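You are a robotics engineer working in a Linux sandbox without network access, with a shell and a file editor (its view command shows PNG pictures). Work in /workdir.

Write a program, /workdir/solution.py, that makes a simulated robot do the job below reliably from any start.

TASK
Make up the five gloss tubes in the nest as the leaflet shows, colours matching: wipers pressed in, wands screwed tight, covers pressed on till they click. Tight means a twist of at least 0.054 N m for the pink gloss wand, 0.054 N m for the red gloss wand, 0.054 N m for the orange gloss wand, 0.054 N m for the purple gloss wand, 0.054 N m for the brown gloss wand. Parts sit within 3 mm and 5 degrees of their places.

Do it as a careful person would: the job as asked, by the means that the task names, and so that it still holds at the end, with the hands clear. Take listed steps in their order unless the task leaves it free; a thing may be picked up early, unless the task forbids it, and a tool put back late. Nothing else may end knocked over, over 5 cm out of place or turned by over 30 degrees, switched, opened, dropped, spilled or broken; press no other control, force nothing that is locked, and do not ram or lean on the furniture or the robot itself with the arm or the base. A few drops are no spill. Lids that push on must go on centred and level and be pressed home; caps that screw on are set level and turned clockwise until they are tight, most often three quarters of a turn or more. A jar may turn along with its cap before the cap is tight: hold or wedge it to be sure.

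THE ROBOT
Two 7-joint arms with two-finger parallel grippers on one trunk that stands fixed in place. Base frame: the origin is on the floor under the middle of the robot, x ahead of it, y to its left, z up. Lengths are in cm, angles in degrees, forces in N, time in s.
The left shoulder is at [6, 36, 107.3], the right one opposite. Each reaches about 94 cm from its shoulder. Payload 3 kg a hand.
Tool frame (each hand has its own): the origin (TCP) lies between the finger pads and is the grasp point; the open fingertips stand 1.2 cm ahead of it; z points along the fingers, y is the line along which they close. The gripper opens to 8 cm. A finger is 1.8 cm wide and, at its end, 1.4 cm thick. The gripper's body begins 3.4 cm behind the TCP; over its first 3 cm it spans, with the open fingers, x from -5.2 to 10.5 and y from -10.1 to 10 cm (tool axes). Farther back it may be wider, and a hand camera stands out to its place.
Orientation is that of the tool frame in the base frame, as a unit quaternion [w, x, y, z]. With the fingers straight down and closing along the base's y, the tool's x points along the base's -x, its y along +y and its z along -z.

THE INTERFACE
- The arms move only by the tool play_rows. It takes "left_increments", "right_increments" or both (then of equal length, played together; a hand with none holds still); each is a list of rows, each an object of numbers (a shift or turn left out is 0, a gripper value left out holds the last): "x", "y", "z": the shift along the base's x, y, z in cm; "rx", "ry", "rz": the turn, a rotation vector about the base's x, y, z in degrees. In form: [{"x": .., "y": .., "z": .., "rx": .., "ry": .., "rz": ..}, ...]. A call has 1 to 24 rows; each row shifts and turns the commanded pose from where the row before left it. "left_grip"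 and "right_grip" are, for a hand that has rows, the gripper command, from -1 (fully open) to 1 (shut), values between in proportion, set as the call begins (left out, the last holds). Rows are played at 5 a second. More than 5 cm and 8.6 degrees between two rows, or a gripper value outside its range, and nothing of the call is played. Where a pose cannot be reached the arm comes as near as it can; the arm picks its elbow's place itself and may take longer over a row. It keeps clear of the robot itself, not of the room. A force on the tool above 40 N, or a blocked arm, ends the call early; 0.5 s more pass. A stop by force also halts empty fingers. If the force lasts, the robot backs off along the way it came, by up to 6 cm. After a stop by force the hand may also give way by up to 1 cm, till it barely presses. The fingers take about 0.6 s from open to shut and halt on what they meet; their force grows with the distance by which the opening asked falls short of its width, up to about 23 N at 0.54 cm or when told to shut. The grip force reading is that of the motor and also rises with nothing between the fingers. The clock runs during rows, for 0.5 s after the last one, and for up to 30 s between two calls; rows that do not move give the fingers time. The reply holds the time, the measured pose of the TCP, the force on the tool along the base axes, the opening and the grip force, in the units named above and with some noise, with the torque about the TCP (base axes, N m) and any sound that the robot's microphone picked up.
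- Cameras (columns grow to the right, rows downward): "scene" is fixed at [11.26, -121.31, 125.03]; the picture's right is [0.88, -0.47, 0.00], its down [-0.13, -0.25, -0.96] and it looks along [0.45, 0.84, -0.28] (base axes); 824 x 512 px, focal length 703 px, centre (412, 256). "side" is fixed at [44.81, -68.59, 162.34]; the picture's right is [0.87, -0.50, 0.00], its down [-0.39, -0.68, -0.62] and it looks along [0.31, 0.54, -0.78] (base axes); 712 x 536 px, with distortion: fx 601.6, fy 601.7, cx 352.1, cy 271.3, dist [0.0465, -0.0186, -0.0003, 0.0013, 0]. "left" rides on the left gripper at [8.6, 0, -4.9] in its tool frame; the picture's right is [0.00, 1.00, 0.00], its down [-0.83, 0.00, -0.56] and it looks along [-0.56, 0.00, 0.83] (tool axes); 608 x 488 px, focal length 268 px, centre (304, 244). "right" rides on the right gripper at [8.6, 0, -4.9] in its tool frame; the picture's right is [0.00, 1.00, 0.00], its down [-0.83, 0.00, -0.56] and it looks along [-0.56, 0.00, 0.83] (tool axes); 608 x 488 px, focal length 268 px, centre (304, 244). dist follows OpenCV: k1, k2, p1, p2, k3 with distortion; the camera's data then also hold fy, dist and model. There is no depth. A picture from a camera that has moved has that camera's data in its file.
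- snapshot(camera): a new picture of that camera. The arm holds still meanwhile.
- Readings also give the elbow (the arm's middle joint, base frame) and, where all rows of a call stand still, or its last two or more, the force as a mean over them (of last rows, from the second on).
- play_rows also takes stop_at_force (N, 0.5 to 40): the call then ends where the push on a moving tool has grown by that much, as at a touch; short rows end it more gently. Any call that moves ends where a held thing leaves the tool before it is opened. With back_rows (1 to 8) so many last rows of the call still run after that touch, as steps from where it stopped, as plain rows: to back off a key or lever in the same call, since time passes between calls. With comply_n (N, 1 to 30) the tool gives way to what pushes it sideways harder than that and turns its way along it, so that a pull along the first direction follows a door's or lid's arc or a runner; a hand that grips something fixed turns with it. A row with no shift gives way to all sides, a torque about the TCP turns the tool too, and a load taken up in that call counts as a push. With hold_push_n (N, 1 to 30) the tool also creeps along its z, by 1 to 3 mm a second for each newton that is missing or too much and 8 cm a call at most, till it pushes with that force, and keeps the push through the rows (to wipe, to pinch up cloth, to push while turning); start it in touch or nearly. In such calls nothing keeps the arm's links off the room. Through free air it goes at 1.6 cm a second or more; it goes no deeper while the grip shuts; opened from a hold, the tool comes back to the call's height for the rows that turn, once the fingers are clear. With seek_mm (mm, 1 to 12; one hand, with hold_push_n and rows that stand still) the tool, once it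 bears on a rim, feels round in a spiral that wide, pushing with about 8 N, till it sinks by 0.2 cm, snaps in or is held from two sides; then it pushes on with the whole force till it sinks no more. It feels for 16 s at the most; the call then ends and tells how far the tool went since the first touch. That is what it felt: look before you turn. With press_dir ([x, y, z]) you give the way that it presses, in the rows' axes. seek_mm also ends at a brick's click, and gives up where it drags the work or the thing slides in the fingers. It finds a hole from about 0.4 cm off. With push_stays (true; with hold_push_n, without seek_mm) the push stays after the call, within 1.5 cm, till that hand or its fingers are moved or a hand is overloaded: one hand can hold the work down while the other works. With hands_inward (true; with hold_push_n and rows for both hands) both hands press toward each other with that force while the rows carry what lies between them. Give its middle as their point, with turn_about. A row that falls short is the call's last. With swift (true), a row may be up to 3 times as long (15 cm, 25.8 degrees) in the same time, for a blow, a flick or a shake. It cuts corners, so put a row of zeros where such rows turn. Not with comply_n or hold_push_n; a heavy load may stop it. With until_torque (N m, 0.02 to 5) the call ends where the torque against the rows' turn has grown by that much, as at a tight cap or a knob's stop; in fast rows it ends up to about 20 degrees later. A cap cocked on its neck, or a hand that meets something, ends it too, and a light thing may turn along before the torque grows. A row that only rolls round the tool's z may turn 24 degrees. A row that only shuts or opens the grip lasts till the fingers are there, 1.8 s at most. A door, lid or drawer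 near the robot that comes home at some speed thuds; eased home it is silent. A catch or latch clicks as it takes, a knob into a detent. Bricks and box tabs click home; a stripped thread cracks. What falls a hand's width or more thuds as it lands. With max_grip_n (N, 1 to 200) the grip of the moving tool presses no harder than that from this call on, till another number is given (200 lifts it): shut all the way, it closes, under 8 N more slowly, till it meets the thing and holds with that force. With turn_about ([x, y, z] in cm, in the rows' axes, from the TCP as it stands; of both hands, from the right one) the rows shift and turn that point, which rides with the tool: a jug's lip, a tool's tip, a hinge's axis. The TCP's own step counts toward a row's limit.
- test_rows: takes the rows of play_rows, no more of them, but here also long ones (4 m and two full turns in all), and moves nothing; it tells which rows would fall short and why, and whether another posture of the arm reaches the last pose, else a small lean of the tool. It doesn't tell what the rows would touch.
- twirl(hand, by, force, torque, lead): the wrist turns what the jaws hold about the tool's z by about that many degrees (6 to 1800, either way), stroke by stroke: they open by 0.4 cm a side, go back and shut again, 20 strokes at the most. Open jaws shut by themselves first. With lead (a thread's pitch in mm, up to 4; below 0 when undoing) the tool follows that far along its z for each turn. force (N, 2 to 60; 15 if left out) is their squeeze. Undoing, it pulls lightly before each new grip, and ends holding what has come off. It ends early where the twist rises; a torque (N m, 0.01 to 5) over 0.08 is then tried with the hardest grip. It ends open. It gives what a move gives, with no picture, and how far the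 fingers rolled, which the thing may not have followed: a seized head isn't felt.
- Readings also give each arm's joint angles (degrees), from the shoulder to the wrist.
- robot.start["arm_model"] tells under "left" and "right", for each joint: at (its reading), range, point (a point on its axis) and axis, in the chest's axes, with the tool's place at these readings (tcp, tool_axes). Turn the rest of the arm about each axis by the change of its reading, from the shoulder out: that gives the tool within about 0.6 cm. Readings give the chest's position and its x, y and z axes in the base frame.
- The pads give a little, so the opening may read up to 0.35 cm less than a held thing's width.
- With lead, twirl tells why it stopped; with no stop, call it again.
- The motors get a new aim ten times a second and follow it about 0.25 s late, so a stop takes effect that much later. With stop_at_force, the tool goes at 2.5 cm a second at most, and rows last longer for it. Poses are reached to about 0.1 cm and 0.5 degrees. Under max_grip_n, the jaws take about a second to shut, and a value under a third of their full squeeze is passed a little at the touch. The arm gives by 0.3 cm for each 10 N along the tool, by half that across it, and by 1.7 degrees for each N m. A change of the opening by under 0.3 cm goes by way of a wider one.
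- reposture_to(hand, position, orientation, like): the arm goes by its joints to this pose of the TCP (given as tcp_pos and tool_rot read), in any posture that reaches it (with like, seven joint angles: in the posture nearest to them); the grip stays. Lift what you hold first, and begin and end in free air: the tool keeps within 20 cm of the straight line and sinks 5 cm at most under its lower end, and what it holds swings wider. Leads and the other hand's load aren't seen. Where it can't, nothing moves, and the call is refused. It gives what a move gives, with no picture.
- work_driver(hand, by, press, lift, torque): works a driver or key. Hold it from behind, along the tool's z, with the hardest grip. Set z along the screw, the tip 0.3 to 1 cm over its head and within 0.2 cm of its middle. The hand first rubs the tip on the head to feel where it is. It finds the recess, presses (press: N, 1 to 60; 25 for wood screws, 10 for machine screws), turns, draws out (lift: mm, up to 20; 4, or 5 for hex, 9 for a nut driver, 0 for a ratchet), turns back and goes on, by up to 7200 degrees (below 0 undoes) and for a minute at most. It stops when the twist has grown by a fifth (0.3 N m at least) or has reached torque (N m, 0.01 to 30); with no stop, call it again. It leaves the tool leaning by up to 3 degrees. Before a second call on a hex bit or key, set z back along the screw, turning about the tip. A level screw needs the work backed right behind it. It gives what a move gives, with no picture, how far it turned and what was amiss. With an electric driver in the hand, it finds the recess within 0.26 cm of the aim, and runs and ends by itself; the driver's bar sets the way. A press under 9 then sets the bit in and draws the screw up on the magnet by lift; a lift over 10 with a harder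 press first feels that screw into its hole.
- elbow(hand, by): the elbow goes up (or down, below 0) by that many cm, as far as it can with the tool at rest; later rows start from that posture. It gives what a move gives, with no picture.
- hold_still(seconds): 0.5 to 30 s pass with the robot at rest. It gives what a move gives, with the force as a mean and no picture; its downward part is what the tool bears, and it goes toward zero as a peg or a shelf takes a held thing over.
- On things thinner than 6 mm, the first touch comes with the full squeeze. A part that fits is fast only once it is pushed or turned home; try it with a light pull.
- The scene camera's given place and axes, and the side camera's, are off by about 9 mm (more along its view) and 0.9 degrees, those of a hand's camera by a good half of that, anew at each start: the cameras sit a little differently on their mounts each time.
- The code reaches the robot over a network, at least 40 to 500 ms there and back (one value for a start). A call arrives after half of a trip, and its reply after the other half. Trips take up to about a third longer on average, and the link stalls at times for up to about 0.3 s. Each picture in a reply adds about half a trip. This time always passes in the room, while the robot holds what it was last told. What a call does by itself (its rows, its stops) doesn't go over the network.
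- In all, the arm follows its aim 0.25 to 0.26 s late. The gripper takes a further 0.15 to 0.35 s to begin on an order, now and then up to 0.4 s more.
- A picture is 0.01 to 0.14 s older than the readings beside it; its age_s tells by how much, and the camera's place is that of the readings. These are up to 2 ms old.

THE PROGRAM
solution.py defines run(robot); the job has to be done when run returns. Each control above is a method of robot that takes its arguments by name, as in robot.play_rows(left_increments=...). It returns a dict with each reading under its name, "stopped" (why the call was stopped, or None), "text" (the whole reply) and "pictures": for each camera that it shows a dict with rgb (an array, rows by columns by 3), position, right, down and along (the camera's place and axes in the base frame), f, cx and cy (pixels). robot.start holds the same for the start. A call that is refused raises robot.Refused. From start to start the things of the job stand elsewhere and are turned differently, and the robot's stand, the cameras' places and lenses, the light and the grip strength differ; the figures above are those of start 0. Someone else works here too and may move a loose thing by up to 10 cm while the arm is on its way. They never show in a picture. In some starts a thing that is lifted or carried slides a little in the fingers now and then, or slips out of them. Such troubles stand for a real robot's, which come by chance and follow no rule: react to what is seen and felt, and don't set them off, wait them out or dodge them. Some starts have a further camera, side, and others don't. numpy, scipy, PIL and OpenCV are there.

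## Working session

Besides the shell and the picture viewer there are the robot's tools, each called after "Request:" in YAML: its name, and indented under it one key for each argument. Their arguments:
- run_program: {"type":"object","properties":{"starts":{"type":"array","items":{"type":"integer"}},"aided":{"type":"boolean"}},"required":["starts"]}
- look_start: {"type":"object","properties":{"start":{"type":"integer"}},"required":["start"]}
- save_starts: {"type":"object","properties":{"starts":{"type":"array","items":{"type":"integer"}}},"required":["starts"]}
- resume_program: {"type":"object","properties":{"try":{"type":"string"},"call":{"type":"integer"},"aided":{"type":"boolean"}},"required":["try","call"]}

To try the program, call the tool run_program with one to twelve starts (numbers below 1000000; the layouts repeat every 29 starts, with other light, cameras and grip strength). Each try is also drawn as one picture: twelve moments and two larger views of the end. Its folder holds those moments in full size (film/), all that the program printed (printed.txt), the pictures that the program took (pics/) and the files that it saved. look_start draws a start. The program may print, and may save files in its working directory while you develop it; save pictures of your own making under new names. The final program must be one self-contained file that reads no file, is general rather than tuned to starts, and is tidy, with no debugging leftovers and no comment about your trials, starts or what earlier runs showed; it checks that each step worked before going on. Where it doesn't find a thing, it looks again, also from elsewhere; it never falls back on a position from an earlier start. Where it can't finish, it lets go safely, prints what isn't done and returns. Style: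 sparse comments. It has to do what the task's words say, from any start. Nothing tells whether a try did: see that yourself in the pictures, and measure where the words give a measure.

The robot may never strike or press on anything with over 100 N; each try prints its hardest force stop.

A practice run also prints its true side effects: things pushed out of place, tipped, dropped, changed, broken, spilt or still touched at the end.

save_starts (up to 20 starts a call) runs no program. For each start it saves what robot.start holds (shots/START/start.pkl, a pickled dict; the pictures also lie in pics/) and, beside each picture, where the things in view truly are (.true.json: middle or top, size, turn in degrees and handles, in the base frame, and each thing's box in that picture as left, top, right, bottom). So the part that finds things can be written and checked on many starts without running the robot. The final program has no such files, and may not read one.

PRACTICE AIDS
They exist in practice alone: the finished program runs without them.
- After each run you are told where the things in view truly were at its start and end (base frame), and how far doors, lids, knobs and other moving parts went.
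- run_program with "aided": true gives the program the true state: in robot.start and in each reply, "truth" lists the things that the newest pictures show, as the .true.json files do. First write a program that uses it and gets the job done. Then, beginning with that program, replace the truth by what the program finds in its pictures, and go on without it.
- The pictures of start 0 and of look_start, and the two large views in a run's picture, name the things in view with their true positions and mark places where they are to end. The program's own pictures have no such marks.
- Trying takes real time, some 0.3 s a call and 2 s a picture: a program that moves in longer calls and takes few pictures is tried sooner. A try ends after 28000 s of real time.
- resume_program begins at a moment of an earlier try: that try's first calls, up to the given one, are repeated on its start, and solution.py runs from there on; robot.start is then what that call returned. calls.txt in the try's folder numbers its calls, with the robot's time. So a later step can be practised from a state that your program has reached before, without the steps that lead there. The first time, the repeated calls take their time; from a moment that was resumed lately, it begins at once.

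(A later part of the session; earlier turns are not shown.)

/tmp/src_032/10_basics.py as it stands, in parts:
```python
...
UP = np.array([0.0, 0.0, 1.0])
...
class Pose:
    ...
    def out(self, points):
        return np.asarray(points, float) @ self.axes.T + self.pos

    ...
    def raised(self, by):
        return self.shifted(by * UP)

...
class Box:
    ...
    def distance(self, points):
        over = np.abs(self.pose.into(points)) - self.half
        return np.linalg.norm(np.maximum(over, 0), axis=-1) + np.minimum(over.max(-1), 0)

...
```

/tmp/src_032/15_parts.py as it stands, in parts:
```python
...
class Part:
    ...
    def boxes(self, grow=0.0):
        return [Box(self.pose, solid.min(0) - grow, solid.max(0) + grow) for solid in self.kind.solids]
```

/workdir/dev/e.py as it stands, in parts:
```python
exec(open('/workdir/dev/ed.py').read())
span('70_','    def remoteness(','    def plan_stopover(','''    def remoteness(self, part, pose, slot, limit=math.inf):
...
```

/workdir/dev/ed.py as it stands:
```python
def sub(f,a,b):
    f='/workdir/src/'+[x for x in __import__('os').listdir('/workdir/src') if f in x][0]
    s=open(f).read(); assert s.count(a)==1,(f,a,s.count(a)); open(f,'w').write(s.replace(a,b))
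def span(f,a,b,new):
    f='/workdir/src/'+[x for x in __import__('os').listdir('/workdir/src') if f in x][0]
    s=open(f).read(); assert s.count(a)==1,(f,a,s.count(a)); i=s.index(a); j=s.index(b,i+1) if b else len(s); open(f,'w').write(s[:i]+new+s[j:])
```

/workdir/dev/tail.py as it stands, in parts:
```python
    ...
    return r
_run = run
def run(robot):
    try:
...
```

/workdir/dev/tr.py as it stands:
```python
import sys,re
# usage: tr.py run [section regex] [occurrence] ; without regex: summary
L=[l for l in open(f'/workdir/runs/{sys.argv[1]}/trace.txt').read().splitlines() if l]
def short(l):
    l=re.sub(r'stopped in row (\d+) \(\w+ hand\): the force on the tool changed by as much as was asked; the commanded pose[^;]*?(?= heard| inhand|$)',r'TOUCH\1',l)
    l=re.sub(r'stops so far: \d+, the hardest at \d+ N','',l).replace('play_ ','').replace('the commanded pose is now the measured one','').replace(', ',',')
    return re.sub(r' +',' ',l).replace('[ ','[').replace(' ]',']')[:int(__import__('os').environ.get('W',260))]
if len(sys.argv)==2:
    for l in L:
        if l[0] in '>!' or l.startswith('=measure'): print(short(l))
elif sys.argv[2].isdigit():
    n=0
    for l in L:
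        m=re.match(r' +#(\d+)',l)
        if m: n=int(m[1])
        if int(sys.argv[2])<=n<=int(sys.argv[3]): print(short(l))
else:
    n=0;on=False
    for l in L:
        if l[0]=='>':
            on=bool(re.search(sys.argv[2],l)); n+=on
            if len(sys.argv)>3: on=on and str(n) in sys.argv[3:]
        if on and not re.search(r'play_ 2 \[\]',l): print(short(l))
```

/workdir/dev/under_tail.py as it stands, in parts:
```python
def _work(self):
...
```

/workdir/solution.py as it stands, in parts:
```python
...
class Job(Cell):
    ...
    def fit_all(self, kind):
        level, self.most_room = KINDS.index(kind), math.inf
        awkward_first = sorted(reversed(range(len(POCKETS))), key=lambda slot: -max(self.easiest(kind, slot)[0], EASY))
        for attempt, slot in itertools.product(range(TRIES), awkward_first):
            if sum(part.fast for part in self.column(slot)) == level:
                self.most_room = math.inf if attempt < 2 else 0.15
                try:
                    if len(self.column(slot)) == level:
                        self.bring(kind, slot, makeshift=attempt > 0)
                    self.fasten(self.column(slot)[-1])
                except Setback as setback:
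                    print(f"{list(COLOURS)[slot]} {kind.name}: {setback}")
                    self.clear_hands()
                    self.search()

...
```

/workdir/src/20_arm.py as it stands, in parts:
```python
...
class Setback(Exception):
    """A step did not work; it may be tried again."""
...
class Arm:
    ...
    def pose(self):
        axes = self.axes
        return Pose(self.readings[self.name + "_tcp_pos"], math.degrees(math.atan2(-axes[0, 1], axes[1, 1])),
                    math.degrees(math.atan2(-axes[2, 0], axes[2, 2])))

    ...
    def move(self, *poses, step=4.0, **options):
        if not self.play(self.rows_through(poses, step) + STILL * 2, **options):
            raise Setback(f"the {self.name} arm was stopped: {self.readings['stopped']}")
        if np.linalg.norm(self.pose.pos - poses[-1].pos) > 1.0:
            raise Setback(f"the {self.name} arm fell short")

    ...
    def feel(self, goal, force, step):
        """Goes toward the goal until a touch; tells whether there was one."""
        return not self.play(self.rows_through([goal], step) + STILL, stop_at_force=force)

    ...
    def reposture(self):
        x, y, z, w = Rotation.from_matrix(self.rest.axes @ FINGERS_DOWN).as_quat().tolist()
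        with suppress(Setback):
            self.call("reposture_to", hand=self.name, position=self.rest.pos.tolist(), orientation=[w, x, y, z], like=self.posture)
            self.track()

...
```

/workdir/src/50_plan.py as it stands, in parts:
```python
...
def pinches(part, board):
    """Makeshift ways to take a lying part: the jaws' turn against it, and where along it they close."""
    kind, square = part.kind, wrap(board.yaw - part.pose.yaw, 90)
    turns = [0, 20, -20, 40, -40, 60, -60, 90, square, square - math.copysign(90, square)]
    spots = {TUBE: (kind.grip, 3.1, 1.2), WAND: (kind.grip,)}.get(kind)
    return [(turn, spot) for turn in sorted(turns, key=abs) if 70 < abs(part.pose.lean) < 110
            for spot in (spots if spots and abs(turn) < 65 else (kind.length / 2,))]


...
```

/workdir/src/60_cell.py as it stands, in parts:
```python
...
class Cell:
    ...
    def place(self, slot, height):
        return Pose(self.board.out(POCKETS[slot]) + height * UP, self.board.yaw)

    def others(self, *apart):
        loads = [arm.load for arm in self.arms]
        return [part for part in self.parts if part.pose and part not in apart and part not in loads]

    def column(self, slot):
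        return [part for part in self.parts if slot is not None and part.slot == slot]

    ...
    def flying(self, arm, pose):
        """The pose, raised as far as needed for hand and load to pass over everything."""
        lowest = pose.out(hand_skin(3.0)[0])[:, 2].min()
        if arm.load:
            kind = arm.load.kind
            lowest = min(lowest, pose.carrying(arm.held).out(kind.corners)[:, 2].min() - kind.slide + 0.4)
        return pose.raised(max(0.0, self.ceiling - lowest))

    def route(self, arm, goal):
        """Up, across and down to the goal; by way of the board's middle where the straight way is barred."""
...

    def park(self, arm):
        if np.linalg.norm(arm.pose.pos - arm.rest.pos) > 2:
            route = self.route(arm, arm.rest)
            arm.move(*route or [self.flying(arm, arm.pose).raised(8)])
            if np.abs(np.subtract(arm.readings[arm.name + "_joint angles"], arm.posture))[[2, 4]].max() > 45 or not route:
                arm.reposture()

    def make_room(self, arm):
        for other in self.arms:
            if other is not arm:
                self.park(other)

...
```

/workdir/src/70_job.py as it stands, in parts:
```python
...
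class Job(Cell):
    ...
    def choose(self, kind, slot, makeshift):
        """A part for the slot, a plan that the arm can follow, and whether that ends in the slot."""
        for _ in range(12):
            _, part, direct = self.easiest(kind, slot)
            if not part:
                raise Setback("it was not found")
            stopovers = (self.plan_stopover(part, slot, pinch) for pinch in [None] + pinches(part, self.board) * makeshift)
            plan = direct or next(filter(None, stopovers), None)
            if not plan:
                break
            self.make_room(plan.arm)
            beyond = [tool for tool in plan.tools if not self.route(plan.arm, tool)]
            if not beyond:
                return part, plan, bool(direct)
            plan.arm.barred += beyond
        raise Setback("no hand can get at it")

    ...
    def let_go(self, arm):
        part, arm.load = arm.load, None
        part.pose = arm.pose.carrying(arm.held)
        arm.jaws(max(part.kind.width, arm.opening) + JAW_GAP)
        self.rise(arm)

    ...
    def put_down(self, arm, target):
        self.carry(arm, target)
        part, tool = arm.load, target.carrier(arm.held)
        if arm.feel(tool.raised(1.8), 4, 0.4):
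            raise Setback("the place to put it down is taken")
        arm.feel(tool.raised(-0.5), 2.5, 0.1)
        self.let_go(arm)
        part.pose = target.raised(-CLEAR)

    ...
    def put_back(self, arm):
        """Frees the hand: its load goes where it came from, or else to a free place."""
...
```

```bash
cd /workdir; cat src/15_parts.py; sed -n 95,139p src/10_basics.py
```

```text
# ---------------------------------------------------------------- the parts
# A part's frame has its origin at the end that goes down, and z along its axis.

def prism(ring, low, high):
    return np.array([(x, y, z) for z in (low, high) for x, y in ring])


def cylinder(radius, low, high):
    return prism([(radius * math.cos(a), radius * math.sin(a)) for a in np.arange(24) * math.pi / 12], low, high)


def square_bar(half, bevel, length):
    inner, signs = half - bevel, list(itertools.product((-1, 1), repeat=2))
    sides = [(sx * x, sy * y) for sx, sy in signs for x, y in ((half, inner), (inner, half))]
    return np.r_[prism(sides, bevel, length - bevel), prism(np.multiply(signs, inner), 0, length)]


@dataclass(eq=False)
class Kind:
    name: str
    solids: list  # convex; the first is its bulk
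    rims: tuple  # radii of the circles on its top
    leans: tuple  # those at which it comes to rest
    facets: int  # the step between the yaws at which it is gripped
    width: float
    length: float
    grip: float  # height of the point that is gripped
    pad: float  # how far ahead of the TCP that point lies
    mouth: float  # its origin's height over the pocket's floor as it enters
    seat: float  # when it is let go
    home: float  # and when it is fast
    push: float  # the force, in N, with which it is set in

    @property
    def middle(self):
        return self.solids[0].mean(0)

    @property
    def corners(self):
        return np.concatenate(self.solids + [[(0, 0, 0)]])

    @property
    def slide(self):
        """How far it can slide down and still be held."""
        return self.length - self.grip + 1.1 - self.pad


TUBE = Kind("tube", [square_bar(0.99, 0.09, 6.2), cylinder(0.68, 6.2, 7.4)], rims=(0.6,), leans=(0,),
            facets=90, width=2.0, length=7.4, grip=4.9, pad=0.0, mouth=2.5, seat=0.0, home=0.0, push=7)
WIPER = Kind("wiper", [cylinder(0.47, 0, 1.0), cylinder(0.65, 1.0, 1.15)], rims=(0.66, 0.43), leans=(0, 81, 180),
             facets=45, width=1.3, length=1.15, grip=1.08, pad=0.8, mouth=7.4, seat=6.75, home=6.4, push=3.2)
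WAND = Kind("wand", [cylinder(0.9, 5.5, 7.6), cylinder(0.26, 2.3, 5.5)], rims=(0.885,), leans=(0, 25, 47, 70, 90, 115, 180),
            facets=15, width=1.8, length=7.6, grip=6.6, pad=0.3, mouth=7.55, seat=1.3, home=0.7, push=3)
COVER = Kind("cover", [cylinder(1.08, 0, 3.4)], rims=(1.07,), leans=(0, 90, 95),
             facets=15, width=2.15, length=3.4, grip=2.1, pad=0.2, mouth=8.3, seat=6.3, home=6.2, push=4)
KINDS = (TUBE, WIPER, WAND, COVER)

# In the order of the nest's labels: hue, its spread, and least saturation in linear light.
COLOURS = {"pink": (-20, 12, 0.36), "red": (0, 7, 0.45), "orange": (16, 9, 0.6),
           "purple": (-98, 25, 0.36), "brown": (14, 11, 0.26)}
GOLD = (33, 11, 0.55)


@dataclass(eq=False)
class Part:
    kind: Kind
    colour: str
    pose: Pose = None  # None while its place is not known
    slot: int = None  # the pocket that it has been set into
    fast: bool = False

    def __str__(self):
        return f"{self.colour} {self.kind.name}"

    @property
    def middle(self):
        return self.pose.out(self.kind.middle)

    def centred(self, middle, yaw, lean):
        return replace(self, pose=Pose(Pose(middle, yaw, lean).out(-self.kind.middle), yaw, lean))

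    def boxes(self, grow=0.0):
        return [Box(self.pose, solid.min(0) - grow, solid.max(0) + grow) for solid in self.kind.solids]
        grid = np.stack(np.meshgrid(*ticks), -1).reshape(-1, 3)
        return self.pose.out(grid[(np.abs(grid) > self.half - 1e-6).any(1)])

    def hides(self, eye, points):
        start = self.pose.into(eye)
        way = self.pose.into(points) - start + 1e-9
        first, second = (-self.half - start) / way, (self.half - start) / way
        enter, leave = np.minimum(first, second).max(-1), np.maximum(first, second).min(-1)
        return (enter < leave) & (enter < 0.995) & (leave > 0)


ORIGIN = Pose((0, 0, 0))


# ---------------------------------------------------------------- the workstation
# Board frame: from the middle of the board's top, x toward the leaflet.

BOARD_HEIGHT_GUESS = 76.0
BOARD_TINT = (0.33, 0.41, 0.51)
BOARD = ((-16, -35, -0.9), (16, 35, 0))
BENCH = ((-20.5, -53, -30), (55, 100, -0.9))
NEST = ((-1.5, -13.5, 0), (5.5, 13.5, 3.3))
WAND_RACK = ((-12.8, -23.1, 0), (12.8, -19.9, 6))
RACK_TOP = ((-12.8, -23.1, 5.4), (12.8, -19.9, 6))
RACK_LEGS = [((x, -23.1, 0), (x + 0.6, -19.9, 6)) for x in (-12.8, 12.2)]
TUBE_RACK = ((-12.5, 19.7, 0), (12.5, 23.3, 1.6))
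SUPPORTS = (BENCH, BOARD, NEST, RACK_TOP, TUBE_RACK)
BIN = ((28.5, -50, -0.9), (55, -27.5, 17))
PRESS = [((8, 42.5, -0.9), (30, 46.5, 1.5)), ((8.5, 50, -0.9), (40, 100, 14))]
PEGS = [((x - r, y - r, 0), (x + r, y + r, top)) for x in (-10, -5, 0, 5, 10)
        for y, r, top in ((29.5, 0.55, 1.2), (-30, 0.8, 0.3))]
POCKETS = [(2.0, y, 0.8) for y in (10, 5, 0, -5, -10)]
WIPER_PINS = [(x, 29.5, 1.2) for x in (-10, -5, 0, 5, 10)]
NEST_LABELS = [((-1.35, y - 2.1, 3.3), (0.19, y + 2.1, 3.3)) for _, y, _ in POCKETS]
BOARD_LABELS = [((-15.27, y - 2.76, 0), (-13.75, y + 2.76, 0.1)) for y in (29.5, 21.5, -21.5, -30)]
SEARCH = ((-21, -53, -0.5), (34, 53, 10))


def supports(board):
    return [Box(board, *shape) for shape in SUPPORTS]


def furniture(board):
    leaflet = Box(Pose(board.out((19.3, 0, -0.9)), board.yaw, 30), (0, -17, -3), (15, 26.5, 33))
    return supports(board) + [leaflet] + [Box(board, *shape) for shape in RACK_LEGS + [BIN]]
```

```bash
cd /workdir; W=200 python dev/tr.py 034_start126 | grep -v '^>survey\|^>identify\|^>press\|^>plan_stop' | tail -22; W=220 python dev/tr.py 034_start126 736 745; cat dev/t_lie.py | head -70
```

```text
>search 
>pick pink tube left skew 60 cost 3.2 from [73.67 41.89 76.61] 63 0 to [47.47 14.62 77.66] 240 0
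=measure pink tube True agree 0.95 at [68.61 41.27 75.97] 3.5 90.0 moved [0.01 0.03 -0.01] 0.0 err [0. -0. -0.03]
!MOVED #987 pink tube [72.3,41.5,76.0] 90 -> [71.7,41.1,76.0] 90
!pick pink tube: the left arm was stopped: stopped in row 4 (left hand): the held thing left the tool; 
>search 
!choose 2 True: it was not found
>search 
>pick pink tube left skew 60 cost 3.1 from [72.38 41.5 76.65] 74 0 to [47.47 14.62 77.66] 240 0
=measure pink tube True agree 0.94 at [67.53 39.94 75.98] 14.3 90.1 moved [0.01 0.02 -0.03] 0.2 err [0.01 -0.05 -0.03]
>put_down 
!put_down : it slipped out of the fingers
>search 
!choose 2 True: it was not found
>search 
>pick pink tube left skew None cost 4.4 from [71.8 42.13 76.62] 26 -0 to [47.27 14.97 77.66] 180 -0
=measure pink tube True agree 0.93 at [67.05 39.89 75.99] 25.5 90.1 moved [0.02 0.06 0.] -0.3 err [-0.01 -0.02 -0.02]
>put_down 
>pick pink tube left skew None cost 13.1 from [47.38 14.97 77.56] 180 54 to [62.47 14.68 81.86] 270 -36
=measure pink tube True agree 0.91 at [52.61 14.96 76.83] 180.0 89.9 moved [0.05 -0.01 -0.03] -0.0 err [-0.09 -0.04 -0.07]
>insert pink tube 0 left skew None cost 13.1 from [47.38 14.97 77.56] 180 54 to [62.47 14.68 81.86] 270 -36
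>inspect 
 #736 t1037.1 l 10 [-1.0] [73.92 41.91 86.5] 55.5 -0.1 F[-0.7,0.3,0.1] T-0.01 o7.95 
 #737 pic 180
=measure pink tube True agree 0.96 at [68.95 41.9 75.94] -4.5 89.7 moved [-0. 0.03 -0.07] -0.0 err [0.04 0.01 -0.04]
 #738 t1038.5 l 3 [] [74. 41.94 86.51] 55.5 -0.9 F[0.1,-0.6,0.0] T0.0 o7.95 
 #739 t1043.2 l 20 [5] [74.16 41.81 77.24] 55.5 -0.8 F[-1.2,-0.2,0.5] T-0.03 o7.95 
 #740 t1044.8 l 5 [5] [74.04 41.8 76.57] 55.5 -0.9 F[0.1,-0.4,0.0] T-0.02 o7.95 
!MOVED #741 pink tube [72.6,41.6,76.0] 90 -> [71.9,40.9,76.0] 90
 #741 t1050.2 l 6 [7,1.0] [74.04 41.88 76.62] 55.3 -0.9 F[0.0,3.1,0.6] T-0.16 o3.22 
 #742 t1052.2 l 6 [10] [74.05 41.92 76.62] 55.2 -0.9 F[0.2,2.8,0.4] T-0.13 o3.13 
 #743 t1054.2 l 7 [] [74.02 41.95 77.79] 55.2 -1.0 F[-1.1,2.3,-0.5] T-0.19 o3.11 inhand [-0.49 1.22 -0.32] tilt 82
 #744 t1055.5 l 11 [] [74.05 42.01 81.01] 55.2 -1.1 F[-0.7,0.3,0.2] T0.0 o2.12 stopped in row 4 (left hand): the held thing left the tool; inhand [0.14 1.15 -4.35] tilt 90
!pick pink tube: the left arm was stopped: stopped in row 4 (left hand): the held thing left the tool; 
 #745 t1057.9 l 9 [] [74.05 41.95 90.02] 55.2 -1.1 F[0.1,-0.4,-0.3] T0.02 o0.02 inhand [0.03 1.18 -13.36] tilt 90
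exec(open('/workdir/dev/off.py').read())
def sim(j,p,slot):
    line=''
    for k in range(5):
        for j.most_room in (math.inf,.15):
            d=j.plan(p,j.place(slot,p.kind.seat),slot); plan=d or next(filter(None,(j.plan_stopover(p,slot,k) for k in [None]+pinches(p,j.board))),None)
            if plan: break
        if not plan: return line+' NONE'
        a,c=plan.tools; line+=f' {plan.arm.name[0]}({a.lean:.0f}>{c.lean:.0f})'+(f"pinch{plan.pinch[0]:.0f}@{plan.pinch[1]:.1f}" if plan.pinch else '')+'TIGHT'*(j.most_room<1)
        if d: return line
        t=plan.target; K=p.kind
        if plan.pinch: a,s=plan.pinch; t=Pose(Pose(t.out(K.grip*UP),t.yaw-a,t.lean).out(-s*UP),t.yaw-a,t.lean)
        q=replace(p,pose=t); l=min(K.leans+(90,)*(K is TUBE),key=lambda l:abs(l-abs(q.pose.lean)))*np.sign(q.pose.lean)
        q=q.centred(q.middle,q.pose.yaw,l); p.pose=q.pose.raised(j.board.pos[2]-q.pose.out(K.corners)[:,2].min())
    return line+' LOOP'
if sys.argv[1]=='cases':
    for r in sys.argv[2:]:
        g=Log(r); I=[i for i in range(len(g.L))]
        names=open(f'/workdir/runs/{r}/printed.txt').read().splitlines(); names=dict.fromkeys(l.split(':')[0] for l in names if 'no hand' in l)
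        for n in names:
            j=g.job(len(g.L)-1); c,k=n.split(); slot=list(COLOURS).index(c); K=KIND[k]
            for q in j.parts:
                if KINDS.index(q.kind)>KINDS.index(K): q.pose=q.slot=None
            for p in j.spares(K,slot):
                t=time.time(); print(r,n,j.board.into(p.middle),round(p.pose.yaw),round(p.pose.lean),sim(j,p,slot),f'{time.time()-t:.0f}s',flush=True)
    sys.exit()
rng=np.random.default_rng(int(sys.argv[1]))
for n in range(int(sys.argv[2])):
    s=rng.choice(SURVEYS); j=saved_job(s); level=n%4 if len(sys.argv)<4 else int(sys.argv[3]); kind=KINDS[level]; slot=int(rng.integers(5))
    for i,p in enumerate(j.parts):
        if i//5<level or i//5==level and i%5!=slot: p.slot=i%5; p.pose=j.place(p.slot,p.kind.home); p.fast=True
    p=j.parts[5*level+slot]; a,b=p.pose.pos,j.place(slot,0).pos
    while True:
        c=a+(b-a)*rng.uniform()+np.r_[rng.normal(size=2)*4,0]; c[2]=j.board.pos[2]+.1
        q=p.centred(c,rng.uniform(0,360),81 if kind is WIPER else 90).pose; q=q.raised(j.ground(c)-q.out(kind.corners)[:,2].min())
        ax=q.out(np.linspace(0,kind.length,9)[:,None]*UP)+.02*UP
        if min(o.distance(ax).min() for o in j.obstacles(p))>(.45 if kind is WIPER else kind.width/2-.05): break
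    p.pose=q; t=time.time(); print(s,kind.name,slot,j.board.into(p.middle)[:2].round(1),round(wrap(q.yaw)),sim(j,p,slot),f'{time.time()-t:.0f}s',flush=True)
```

```bash
cd /workdir; python - <<'E'
exec(open('/workdir/dev/ed.py').read())
span('60_cell','    def park(self, arm):','    def make_room', '''    def park(self, arm):
        """Takes the arm to its rest, and there back to its first posture if it has wound itself up."""
        if np.linalg.norm(arm.pose.pos - arm.rest.pos) > 2:
            with suppress(Setback):
                arm.move(*self.route(arm, arm.rest) or [self.flying(arm, arm.pose).raised(8)])
            wound = np.abs(np.subtract(arm.readings[arm.name + "_joint angles"], arm.posture))[[2, 4]].max() > 45
            if wound or np.linalg.norm(arm.pose.pos - arm.rest.pos) > 2:
                arm.reposture()

''')
sub('50_plan','abs(turn) < 65 else','abs(turn) < 50 else')
sub('70_job','''                raise Setback("it was not found")
''','''                raise Setback("it was not found")
            shaft = self.place(slot, 0).out(np.arange(10)[:, None] * UP)
            if any(box.distance(shaft).min() < 1 for other in self.others(part, *self.column(slot)) for box in other.boxes()):
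                raise Setback("another part lies in the way")
''')
sub('70_job','''        arm.feel(tool.raised(-0.5), 2.5, 0.1)
        self.let_go(arm)
''','''        if not arm.feel(tool.raised(-0.5), 2.5, 0.1) and arm.pose.pos[2] > tool.pos[2] + 0.3:
            arm.barred.append(tool)
            raise Setback(f"the {arm.name} arm fell short")
        self.let_go(arm)
''')
sub('70_job','''            if arm.load:
                self.put_back(arm)

''','''            if arm.load:
                self.put_back(arm)
        for arm in self.arms:
            self.park(arm)

''')
E
cat dev/ed.py; grep -n "def park" -A12 src/60_cell.py; sed -n 1,30p src/10_basics.py
```

```text
def sub(f,a,b):
    f='/workdir/src/'+[x for x in __import__('os').listdir('/workdir/src') if f in x][0]
    s=open(f).read(); assert s.count(a)==1,(f,a,s.count(a)); open(f,'w').write(s.replace(a,b))
def span(f,a,b,new):
    f='/workdir/src/'+[x for x in __import__('os').listdir('/workdir/src') if f in x][0]
    s=open(f).read(); assert s.count(a)==1,(f,a,s.count(a)); i=s.index(a); j=s.index(b,i+1) if b else len(s); open(f,'w').write(s[:i]+new+s[j:])
76:    def park(self, arm):
77-        """Takes the arm to its rest, and there back to its first posture if it has wound itself up."""
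78-        if np.linalg.norm(arm.pose.pos - arm.rest.pos) > 2:
79-            with suppress(Setback):
80-                arm.move(*self.route(arm, arm.rest) or [self.flying(arm, arm.pose).raised(8)])
81-            wound = np.abs(np.subtract(arm.readings[arm.name + "_joint angles"], arm.posture))[[2, 4]].max() > 45
82-            if wound or np.linalg.norm(arm.pose.pos - arm.rest.pos) > 2:
83-                arm.reposture()
84-
85-    def make_room(self, arm):
86-        for other in self.arms:
87-            if other is not arm:
88-                self.park(other)
"""Makes up five lip gloss tubes in the nest: tubes, wipers, wands, covers.

Lengths are in cm and angles in degrees. Parts and tools share one kind of pose:
a position, a yaw about the vertical and a lean about the level y axis that results.
"""
import copy
import functools
import itertools
import math
from contextlib import suppress
from dataclasses import dataclass, replace

import cv2
import numpy as np
from scipy import ndimage
from scipy.optimize import least_squares, linear_sum_assignment
from scipy.spatial.transform import Rotation

UP = np.array([0.0, 0.0, 1.0])
FINGERS_DOWN = np.diag([-1.0, 1.0, -1.0])


# ---------------------------------------------------------------- geometry

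def wrap(angle, period=360.0):
    return (angle + period / 2) % period - period / 2


def unit(v):
    return v / (np.linalg.norm(v, axis=-1, keepdims=True) + 1e-12)
```

```bash
cd /workdir; python - <<'E'
exec(open('/workdir/dev/ed.py').read())
sub('70_job','''    except Setback as setback:
        print(f"Stopped: {setback}")
''','''    except Exception as error:  # whatever it was, the hands still have to let go
        print(f"Stopped: {error!r}")
''')
E
python - <<'E'
s=open('/workdir/dev/tail.py').read()
if '_work = Job.work' not in s:
    s=s.replace("_run = run\n","""_work = Job.work
def _w(self):
    try:
        _work(self)
    except Exception:
        _tb.print_exc(file=_OUT); raise
Job.work = _w
_run = run
""")
    open('/workdir/dev/tail.py','w').write(s)
E
(cat src/*.py dev/tail.py dev/force3_tail.py; echo "_COUNTS, _LAST = (('wand', 2), ('cover', 2)), 3") > solution.py; python -c "import solution"
```

```text
(no output)
```

Request:
run_program:
  starts: [140,141,142,143,144,145,146]
  aided: true

```text
start 140: the program ran to its end; ended at 3636 s after 1993 calls; force stops 0; side effects: none; picture: runs/035_start140/film.png
truly, at the start (base frame, cm): pink gloss tube middle [42.8, -11.6, 78.7], turned 119.0 degrees; red gloss tube middle [62.1, 32.6, 78.7], turned -91.0 degrees; orange gloss tube middle [54.2, -6.5, 79.6], turned 99.0 degrees; purple gloss tube middle [43.1, 22.6, 78.7], turned 66.0 degrees; brown gloss tube middle [71.3, 5.2, 79.6], turned -11.0 degrees; wiper middle [50.5, 23.5, 77.7], turned 90.0 degrees; pink gloss wand middle [65.5, -27.5, 80.2], turned 90.0 degrees; pink cover middle [69.3, -16.3, 77.6], turned -137.0 degrees; wiper middle [55.5, 23.5, 77.7], turned 90.0 degrees; red gloss wand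 middle [50.5, -27.5, 80.2], turned 90.0 degrees; red cover middle [60.0, -38.8, 77.6], turned 6.0 degrees; wiper middle [60.5, 23.5, 77.7], turned 90.0 degrees; orange gloss wand middle [70.5, -27.5, 80.2], turned 90.0 degrees; orange cover middle [43.5, -42.3, 76.1], turned -42.0 degrees; wiper middle [65.5, 23.5, 77.7], turned 90.0 degrees; purple gloss wand middle [55.5, -27.5, 80.2], turned 90.0 degrees
truly, at the end (base frame, cm): pink gloss tube middle [62.5, 4.0, 80.4], turned 90.0 degrees; red gloss tube middle [69.1, -1.7, 76.9], turned -104.0 degrees; orange gloss tube middle [62.5, -6.0, 80.4], turned 90.0 degrees; purple gloss tube middle [62.5, -11.0, 80.4], turned 90.0 degrees; brown gloss tube middle [62.5, -16.0, 80.4], turned 0.0 degrees; wiper middle [62.5, -16.0, 83.7], turned 43.0 degrees; pink gloss wand middle [65.7, -28.0, 76.8], turned 178.0 degrees; pink cover middle [69.3, -16.3, 77.6], turned -137.0 degrees; wiper middle [62.5, -11.0, 83.7], turned 89.0 degrees; red gloss wand middle [69.3, -0.9, 76.9], turned -13.0 degrees; red cover middle [78.7, -11.3, 76.1], turned 180.0 degrees; wiper middle [62.5, -6.0, 83.7], turned 94.0 degrees; orange gloss wand middle [62.5, -6.0, 81.2], turned 165.0 degrees; orange cover middle [62.5, -6.0, 84.6], turned 164.0 degrees; wiper middle [69.8, 1.5, 76.9], turned 167.0 degrees; purple gloss wand middle [62.5, -11.0, 81.2], turned 121.0 degrees
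red wand: dropped on purpose
pink wand: dropped on purpose
pink wand: no hand can get at it
pink wand: no hand can get at it
pink wand: no hand can get at it
pink wand: no hand can get at it
red cover: dropped on purpose
red cover: it was not found
red cover: it was not found
red cover: it is no longer where it was
red cover: it would not go in
Not done: pink wand, pink cover, red tube, red cover.
fast 22444 cpu 93

start 141: the program ran to its end; ended at 2959 s after 1890 calls; force stops 0; side effects: none; picture: runs/035_start141/film.png
truly, at the start (base frame, cm): pink gloss tube middle [63.6, -15.9, 79.6], turned -33.0 degrees; red gloss tube middle [56.9, 5.4, 79.6], turned -95.0 degrees; orange gloss tube middle [49.0, -11.3, 79.6], turned 36.0 degrees; purple gloss tube middle [40.9, -5.4, 79.6], turned -76.0 degrees; brown gloss tube middle [46.2, -2.1, 79.6], turned 1.0 degrees; wiper middle [45.5, 18.5, 77.7], turned 90.0 degrees; pink gloss wand middle [60.5, -32.5, 80.2], turned 90.0 degrees; pink cover middle [67.8, -42.2, 77.6], turned 105.0 degrees; wiper middle [50.5, 18.5, 77.7], turned 90.0 degrees; red gloss wand middle [45.5, -32.5, 80.2], turned 90.0 degrees; red cover middle [40.9, -18.9, 77.6], turned 4.0 degrees; wiper middle [55.5, 18.5, 77.7], turned 90.0 degrees; orange gloss wand middle [65.5, -32.5, 80.2], turned 90.0 degrees; orange cover middle [37.8, -29.8, 76.1], turned -90.0 degrees; wiper middle [60.5, 18.5, 77.7], turned 90.0 degrees; purple gloss wand middle [50.5, -32.5, 80.2], turned 90.0 degrees
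truly, at the end (base frame, cm): pink gloss tube middle [57.5, -1.0, 80.4], turned -91.0 degrees; red gloss tube middle [57.5, -5.9, 80.4], turned -90.0 degrees; orange gloss tube middle [57.5, -11.0, 80.4], turned 0.0 degrees; purple gloss tube middle [57.5, -16.0, 80.4], turned -91.0 degrees; brown gloss tube middle [57.5, -21.0, 80.4], turned -90.0 degrees; wiper middle [57.5, -16.0, 83.7], turned 89.0 degrees; pink gloss wand middle [57.5, -1.0, 81.2], turned 119.0 degrees; pink cover middle [57.5, -1.0, 84.6], turned -179.0 degrees; wiper middle [57.5, -11.0, 83.7], turned 92.0 degrees; red gloss wand middle [57.5, -5.9, 81.2], turned 167.0 degrees; red cover middle [57.5, -5.9, 84.6], turned 15.0 degrees; wiper middle [57.5, -21.0, 83.7], turned 46.0 degrees; orange gloss wand middle [57.5, -11.0, 81.2], turned -135.0 degrees; orange cover middle [57.5, -11.0, 84.6], turned 15.0 degrees; wiper middle [57.5, -5.9, 83.7], turned 90.0 degrees; purple gloss wand middle [57.5, -16.0, 81.2], turned 104.0 degrees
brown tube: it slipped out of the fingers
brown tube: it slipped out of the fingers
brown tube: it slipped out of the fingers
brown tube: it slipped out of the fingers
brown wand: dropped on purpose
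orange wand: dropped on purpose
brown cover: dropped on purpose
purple cover: it slipped out of the fingers
pink cover: dropped on purpose
pink cover: no hand can get at it
All five tubes are made up.
fast 44444 cpu 123

start 142: the program ran to its end; ended at 2231 s after 1374 calls; force stops 1, the hardest at 40 N; side effects: none; picture: runs/035_start142/film.png
truly, at the start (base frame, cm): pink gloss tube middle [52.5, 18.3, 79.6], turned 135.0 degrees; red gloss tube middle [40.8, -4.0, 79.6], turned 107.0 degrees; orange gloss tube middle [45.2, -23.6, 79.6], turned -154.0 degrees; purple gloss tube middle [36.8, -9.7, 78.7], turned -52.0 degrees; brown gloss tube middle [47.9, -16.5, 79.6], turned -53.0 degrees; wiper middle [45.5, 13.5, 77.7], turned 90.0 degrees; pink gloss wand middle [60.5, -37.5, 80.2], turned 90.0 degrees; pink cover middle [64.0, -56.9, 76.7], turned -10.0 degrees; wiper middle [50.5, 13.5, 77.7], turned 90.0 degrees; red gloss wand middle [45.5, -37.5, 80.2], turned 90.0 degrees; red cover middle [36.4, -37.8, 76.7], turned -21.0 degrees; wiper middle [55.5, 13.5, 77.7], turned 90.0 degrees; orange gloss wand middle [65.5, -37.5, 80.2], turned 90.0 degrees; orange cover middle [45.2, -54.5, 76.7], turned -51.0 degrees; wiper middle [60.5, 13.5, 77.7], turned 90.0 degrees; purple gloss wand middle [50.5, -37.5, 80.2], turned 90.0 degrees
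truly, at the end (base frame, cm): pink gloss tube middle [57.5, -6.0, 80.4], turned 90.0 degrees; red gloss tube middle [57.5, -11.0, 80.4], turned 90.0 degrees; orange gloss tube middle [57.5, -16.0, 80.4], turned -180.0 degrees; purple gloss tube middle [57.5, -21.0, 80.4], turned -1.0 degrees; brown gloss tube middle [57.5, -26.0, 80.4], turned 0.0 degrees; wiper middle [57.5, -16.0, 83.7], turned 92.0 degrees; pink gloss wand middle [57.5, -6.0, 81.2], turned 120.0 degrees; pink cover middle [57.5, -6.0, 84.6], turned -12.0 degrees; wiper middle [57.5, -21.0, 83.7], turned 46.0 degrees; red gloss wand middle [57.5, -11.0, 81.2], turned 165.0 degrees; red cover middle [57.5, -11.0, 84.6], turned -81.0 degrees; wiper middle [57.5, -26.0, 83.7], turned 45.0 degrees; orange gloss wand middle [64.8, -25.4, 76.8], turned 67.0 degrees; orange cover middle [45.2, -54.5, 76.7], turned -51.0 degrees; wiper middle [57.5, -11.0, 83.7], turned 92.0 degrees; purple gloss wand middle [57.5, -21.0, 81.2], turned 105.0 degrees
purple wand: dropped on purpose
orange wand: dropped on purpose
orange wand: no hand can get at it
orange wand: the fingers did not close on it
orange wand: no hand can get at it
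orange wand: no hand can get at it
purple cover: dropped on purpose
pink cover: dropped on purpose
Not done: orange wand, orange cover.
fast 44244 cpu 85

start 143: the program ran to its end; ended at 2407 s after 1546 calls; force stops 0; side effects: none; picture: runs/035_start143/film.png
truly, at the start (base frame, cm): pink gloss tube middle [57.4, 30.2, 79.6], turned 167.0 degrees; red gloss tube middle [44.6, 9.1, 79.6], turned 122.0 degrees; orange gloss tube middle [54.4, 40.9, 78.7], turned -47.0 degrees; purple gloss tube middle [45.2, 33.1, 79.6], turned -165.0 degrees; brown gloss tube middle [50.4, -5.9, 79.6], turned 148.0 degrees; wiper middle [50.5, 33.5, 77.7], turned 90.0 degrees; pink gloss wand middle [65.5, -17.5, 80.2], turned 90.0 degrees; pink cover middle [45.9, -6.8, 77.6], turned -32.0 degrees; wiper middle [55.5, 33.5, 77.7], turned 90.0 degrees; red gloss wand middle [50.5, -17.5, 80.2], turned 90.0 degrees; red cover middle [57.5, -30.4, 77.6], turned 160.0 degrees; wiper middle [60.5, 33.5, 77.7], turned 90.0 degrees; orange gloss wand middle [70.5, -17.5, 80.2], turned 90.0 degrees; orange cover middle [71.0, 6.8, 77.6], turned 43.0 degrees; wiper middle [65.5, 33.5, 77.7], turned 90.0 degrees; purple gloss wand middle [55.5, -17.5, 80.2], turned 90.0 degrees
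truly, at the end (base frame, cm): pink gloss tube middle [62.5, 14.0, 80.4], turned 90.0 degrees; red gloss tube middle [62.5, 9.0, 80.4], turned 89.0 degrees; orange gloss tube middle [62.5, 4.0, 80.4], turned -91.0 degrees; purple gloss tube middle [62.5, -1.0, 80.4], turned 179.0 degrees; brown gloss tube middle [62.5, -6.0, 80.4], turned 90.0 degrees; wiper middle [62.5, -6.0, 83.7], turned 88.0 degrees; pink gloss wand middle [70.0, 9.5, 76.8], turned 143.0 degrees; pink cover middle [45.9, -6.8, 77.6], turned -32.0 degrees; red gloss wand middle [62.5, 9.0, 81.2], turned 179.0 degrees; red cover middle [62.5, 9.0, 84.6], turned -170.0 degrees; wiper middle [62.5, 4.0, 83.7], turned 89.0 degrees; orange gloss wand middle [62.5, 4.0, 81.2], turned 164.0 degrees; orange cover middle [62.5, 4.0, 84.6], turned 149.0 degrees; wiper middle [62.5, 9.0, 83.7], turned 88.0 degrees; purple gloss wand middle [62.5, -1.0, 81.2], turned 119.0 degrees; purple cover middle [62.5, -1.0, 84.6], turned 30.0 degrees
brown wand: dropped on purpose
pink wand: dropped on purpose
brown wand: the fingers did not close on it
pink wand: no hand can get at it
brown wand: no hand can get at it
pink wand: no hand can get at it
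brown wand: no hand can get at it
pink wand: no hand can get at it
brown wand: no hand can get at it
pink wand: no hand can get at it
orange cover: dropped on purpose
purple cover: dropped on purpose
Not done: pink wand, pink cover, brown wand, brown cover.
fast 24442 cpu 106

start 144: the program ran to its end; ended at 2966 s after 1665 calls; force stops 0; side effects: none; picture: runs/035_start144/film.png
truly, at the start (base frame, cm): pink gloss tube middle [52.1, 20.1, 79.6], turned -177.0 degrees; red gloss tube middle [65.3, 7.2, 79.6], turned -151.0 degrees; orange gloss tube middle [56.7, 27.0, 79.6], turned 152.0 degrees; purple gloss tube middle [48.6, 28.6, 79.6], turned 160.0 degrees; brown gloss tube middle [35.7, -7.6, 79.6], turned 12.0 degrees; wiper middle [40.5, 23.5, 77.7], turned 90.0 degrees; pink gloss wand middle [55.5, -27.5, 80.2], turned 90.0 degrees; pink cover middle [32.8, -30.8, 76.1], turned -90.0 degrees; wiper middle [45.5, 23.5, 77.7], turned 90.0 degrees; red gloss wand middle [40.5, -27.5, 80.2], turned 90.0 degrees; red cover middle [46.2, -5.7, 77.6], turned -46.0 degrees; wiper middle [50.5, 23.5, 77.7], turned 90.0 degrees; orange gloss wand middle [60.5, -27.5, 80.2], turned 90.0 degrees; orange cover middle [34.5, -43.6, 76.7], turned 177.0 degrees; wiper middle [55.5, 23.5, 77.7], turned 90.0 degrees; purple gloss wand middle [45.5, -27.5, 80.2], turned 90.0 degrees
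truly, at the end (base frame, cm): pink gloss tube middle [52.5, 4.0, 80.4], turned -180.0 degrees; red gloss tube middle [52.5, -0.9, 80.4], turned -91.0 degrees; orange gloss tube middle [52.5, -6.0, 80.4], turned -180.0 degrees; purple gloss tube middle [52.5, -10.9, 80.4], turned 89.0 degrees; brown gloss tube middle [52.5, -16.0, 80.4], turned 0.0 degrees; wiper middle [52.5, -6.0, 83.7], turned 89.0 degrees; pink gloss wand middle [51.8, -23.3, 76.8], turned -1.0 degrees; pink cover middle [32.8, -30.8, 76.1], turned -90.0 degrees; wiper middle [52.5, -10.9, 83.7], turned 90.0 degrees; red gloss wand middle [52.5, -0.9, 81.2], turned 179.0 degrees; red cover middle [52.5, -0.9, 84.6], turned 30.0 degrees; wiper middle [52.5, -16.0, 83.7], turned 89.0 degrees; orange gloss wand middle [52.5, -6.0, 81.2], turned 165.0 degrees; orange cover middle [52.5, -6.0, 84.6], turned -62.0 degrees; wiper middle [52.5, -0.9, 83.7], turned 90.0 degrees; purple gloss wand middle [52.5, -10.9, 81.2], turned 134.0 degrees
orange wand: dropped on purpose
pink wand: dropped on purpose
orange wand: the fingers did not close on it
pink wand: no hand can get at it
pink wand: it slipped out of the fingers
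pink wand: the fingers did not close on it
pink wand: no hand can get at it
brown cover: dropped on purpose
red cover: dropped on purpose
Not done: pink wand, pink cover.
fast 24444 cpu 122

start 145: the program ran to its end; ended at 2459 s after 1306 calls; force stops 0; side effects: none; picture: runs/035_start145/film.png
truly, at the start (base frame, cm): pink gloss tube middle [64.0, 2.5, 79.6], turned 45.0 degrees; red gloss tube middle [58.9, 27.1, 78.7], turned 9.0 degrees; orange gloss tube middle [52.2, -19.1, 78.7], turned -18.0 degrees; purple gloss tube middle [55.9, -3.7, 79.6], turned -119.0 degrees; brown gloss tube middle [58.2, -12.0, 79.6], turned 124.0 degrees; wiper middle [60.5, 18.5, 77.7], turned 90.0 degrees; pink gloss wand middle [75.5, -32.5, 80.2], turned 90.0 degrees; pink cover middle [90.2, -42.2, 76.1], turned -86.0 degrees; wiper middle [65.5, 18.5, 77.7], turned 90.0 degrees; red gloss wand middle [60.5, -32.5, 80.2], turned 90.0 degrees; red cover middle [83.2, -10.9, 77.6], turned -103.0 degrees; wiper middle [70.5, 18.5, 77.7], turned 90.0 degrees; orange gloss wand middle [80.5, -32.5, 80.2], turned 90.0 degrees; orange cover middle [65.4, -36.3, 77.6], turned -59.0 degrees; wiper middle [75.5, 18.5, 77.7], turned 90.0 degrees; purple gloss wand middle [65.5, -32.5, 80.2], turned 90.0 degrees
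truly, at the end (base frame, cm): pink gloss tube middle [72.5, -1.0, 80.4], turned -1.0 degrees; red gloss tube middle [72.5, -6.0, 80.4], turned -1.0 degrees; orange gloss tube middle [72.5, -11.0, 80.4], turned 0.0 degrees; purple gloss tube middle [72.5, -16.0, 80.4], turned -91.0 degrees; brown gloss tube middle [72.5, -21.0, 80.4], turned 90.0 degrees; wiper middle [72.5, -21.0, 83.7], turned 45.0 degrees; pink gloss wand middle [72.5, -1.0, 81.2], turned 119.0 degrees; pink cover middle [72.5, -1.0, 84.6], turned -150.0 degrees; wiper middle [72.5, -16.0, 83.7], turned 90.0 degrees; red gloss wand middle [72.5, -6.0, 81.2], turned 164.0 degrees; red cover middle [72.5, -6.0, 84.6], turned 180.0 degrees; wiper middle [72.5, -11.0, 83.7], turned 136.0 degrees; orange gloss wand middle [72.5, -11.0, 81.2], turned 150.0 degrees; orange cover middle [72.5, -11.0, 84.6], turned -74.0 degrees; wiper middle [72.5, -6.0, 83.7], turned 90.0 degrees; purple gloss wand middle [72.5, -16.0, 81.2], turned 104.0 degrees
brown wand: dropped on purpose
orange wand: dropped on purpose
brown wand: no hand can get at it
brown wand: no hand can get at it
brown wand: no hand can get at it
brown wand: no hand can get at it
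red cover: dropped on purpose
Not done: brown wand, brown cover.
fast 44442 cpu 84

start 146: the program ran to its end; ended at 2726 s after 1543 calls; force stops 0; side effects: none; picture: runs/035_start146/film.png
truly, at the start (base frame, cm): pink gloss tube middle [74.3, -10.6, 79.6], turned -67.0 degrees; red gloss tube middle [74.9, 15.3, 79.6], turned 99.0 degrees; orange gloss tube middle [46.8, 2.2, 79.6], turned -141.0 degrees; purple gloss tube middle [56.4, 19.6, 79.6], turned -74.0 degrees; brown gloss tube middle [50.4, 10.4, 79.6], turned 18.0 degrees; wiper middle [50.5, 23.5, 77.7], turned 90.0 degrees; pink gloss wand middle [65.5, -27.5, 80.2], turned 90.0 degrees; pink cover middle [52.3, -36.9, 77.6], turned -38.0 degrees; wiper middle [55.5, 23.5, 77.7], turned 90.0 degrees; red gloss wand middle [50.5, -27.5, 80.2], turned 90.0 degrees; red cover middle [55.0, -44.0, 76.7], turned 53.0 degrees; wiper middle [60.5, 23.5, 77.7], turned 90.0 degrees; orange gloss wand middle [70.5, -27.5, 80.2], turned 90.0 degrees; orange cover middle [63.1, -46.7, 76.7], turned 19.0 degrees; wiper middle [65.5, 23.5, 77.7], turned 90.0 degrees; purple gloss wand middle [55.5, -27.5, 80.2], turned 90.0 degrees
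truly, at the end (base frame, cm): pink gloss tube middle [62.5, 4.0, 80.4], turned -1.0 degrees; red gloss tube middle [62.5, -1.0, 80.4], turned 0.0 degrees; orange gloss tube middle [62.5, -5.9, 80.4], turned 180.0 degrees; purple gloss tube middle [62.5, -11.0, 80.4], turned -91.0 degrees; brown gloss tube middle [62.5, -16.0, 80.4], turned 0.0 degrees; wiper middle [62.5, -16.0, 83.7], turned 85.0 degrees; pink gloss wand middle [62.5, 4.0, 81.2], turned 0.0 degrees; pink cover middle [62.5, 4.0, 84.6], turned -58.0 degrees; wiper middle [62.5, -11.0, 83.7], turned 95.0 degrees; red gloss wand middle [62.5, -1.0, 81.2], turned 165.0 degrees; red cover middle [62.5, -1.0, 84.6], turned 23.0 degrees; wiper middle [62.5, -5.9, 83.7], turned 93.0 degrees; orange gloss wand middle [62.5, -5.9, 81.2], turned 165.0 degrees; orange cover middle [62.5, -5.9, 84.6], turned 47.0 degrees; wiper middle [62.5, -1.0, 83.7], turned 130.0 degrees; purple gloss wand middle [62.5, -11.0, 81.2], turned -16.0 degrees
purple wand: dropped on purpose
pink wand: dropped on purpose
brown cover: dropped on purpose
orange cover: the fingers did not close on it
pink cover: dropped on purpose
pink cover: it slipped out of the fingers
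All five tubes are made up.
fast 44444 cpu 96
```

```bash
cd /workdir; W=200 python dev/tr.py 035_start140 | grep -n 'red cover' | head -30; grep -n '^= red cover' runs/035_start140/trace.txt; echo; W=180 python dev/tr.py 035_start141 | grep 'brown tube' | grep -v plan_stop | head -30
```

```text
170:>pick red cover right skew None cost 0.1 from [60. -38.75 78.18] 75 0 to [62.47 -0.94 85.29] 75 0
171:=measure red cover True agree 0.95 at [59.95 -38.79 75.88] 0.0 0.0 moved [-0.05 -0.04 -0.] 0.0 err [-0.05 0.01 -0.02]
173:>insert red cover 1 right skew None cost 0.1 from [60. -38.75 78.18] 75 0 to [62.47 -0.94 85.29] 75 0
174:!MOVED #1358 red cover [62.2,-16.5,91.2] 0 -> [62.6,-13.5,86.7] 59
175:!insert red cover 1: dropped on purpose
191:>pick red cover right skew None cost 10.6 from [62.68 -14.02 86.5] 454 -45 to [62.44 -0.82 85.24] 105 39
192:!pick red cover: it is no longer where it was
198:>pick red cover right skew None cost 10.7 from [63.03 -13.82 87.03] 468 -45 to [62.47 -0.25 85.4] 90 34
199:=measure red cover True agree 0.38 at [62.37 -12.24 85.96] 289.5 79.8 moved [0.02 -0.54 0.08] 1.4 err [0.32 -0.32 -0.43]
200:>insert red cover 1 right skew None cost 10.7 from [63.03 -13.82 87.03] 468 -45 to [62.47 -0.25 85.4] 90 34
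227:!insert red cover 1: it would not go in
236:!MOVED #1879 red cover [62.8,-13.6,87.0] 64 -> [63.2,-13.5,86.5] 64
237:!MOVED #1880 red cover [63.2,-13.5,86.5] 64 -> [78.9,-11.3,76.1] 90
62:= red cover [ -0.51 -32.8   -0.01] 0 0
1319:= red cover None
1358:= red cover None
1401:= red cover None
1440:= red cover None
1484:= red cover [ 2.04 -5.86 10.25] 274 84
1538:= red cover None
1577:= red cover [ 1.86 -5.76  9.99] 288 79
1765:= red cover [18.24 -3.64  0.18] 271 90

>pick brown tube right skew None cost 0.9 from [46.17 -2.06 80.74] 92 0 to [57.52 -20.93 81.56] 90 0
=measure brown tube True agree 0.91 at [46.22 -2.08 75.84] 91.4 0.0 moved [0.05 -0.02 -0.01] -0.3 err [0.02 0.02 -0.06]
!pick brown tube: it slipped out of the fingers
>pick brown tube right skew None cost 0.2 from [46.08 -2.17 80.74] -1 0 to [57.52 -20.93 81.56] 90 0
=measure brown tube True agree 0.93 at [46.12 -2.2 75.83] -2.3 0.0 moved [0.04 -0.04 -0.01] -1.1 err [0.02 -0. -0.07]
!pick brown tube: it slipped out of the fingers
>pick brown tube right skew None cost 12.7 from [47.58 4.37 77.64] 85 36 to [43.75 -2.94 80.97] 0 -54
=measure brown tube True agree 0.93 at [47.21 -0.57 76.86] 85.0 89.6 moved [0.08 -0. 0.01] 0.2 err [0.03 0.02 -0.02]
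!pick brown tube: it slipped out of the fingers
>pick brown tube right skew None cost 12.7 from [47.53 4.42 77.63] 86 36 to [43.75 -2.94 80.97] 0 -53
=measure brown tube True agree 0.93 at [47.2 -0.54 76.88] 85.6 89.7 moved [0.05 -0.01 0.05] -0.0 err [0.09 0.05 0.]
!pick brown tube: it slipped out of the fingers
>pick brown tube right skew None cost 11.9 from [48.49 6.95 78.56] 80 45 to [56.83 -20.93 81.88] 0 -34
=measure brown tube True agree 0.89 at [47.7 2.06 76.75] 80.0 77.5 moved [0.1 0.02 -0.11] 0.3 err [0.03 0.02 -0.05]
>insert brown tube 4 right skew None cost 11.9 from [48.49 6.95 78.56] 80 45 to [56.83 -20.93 81.88] 0 -34
>press brown tube 8 
```

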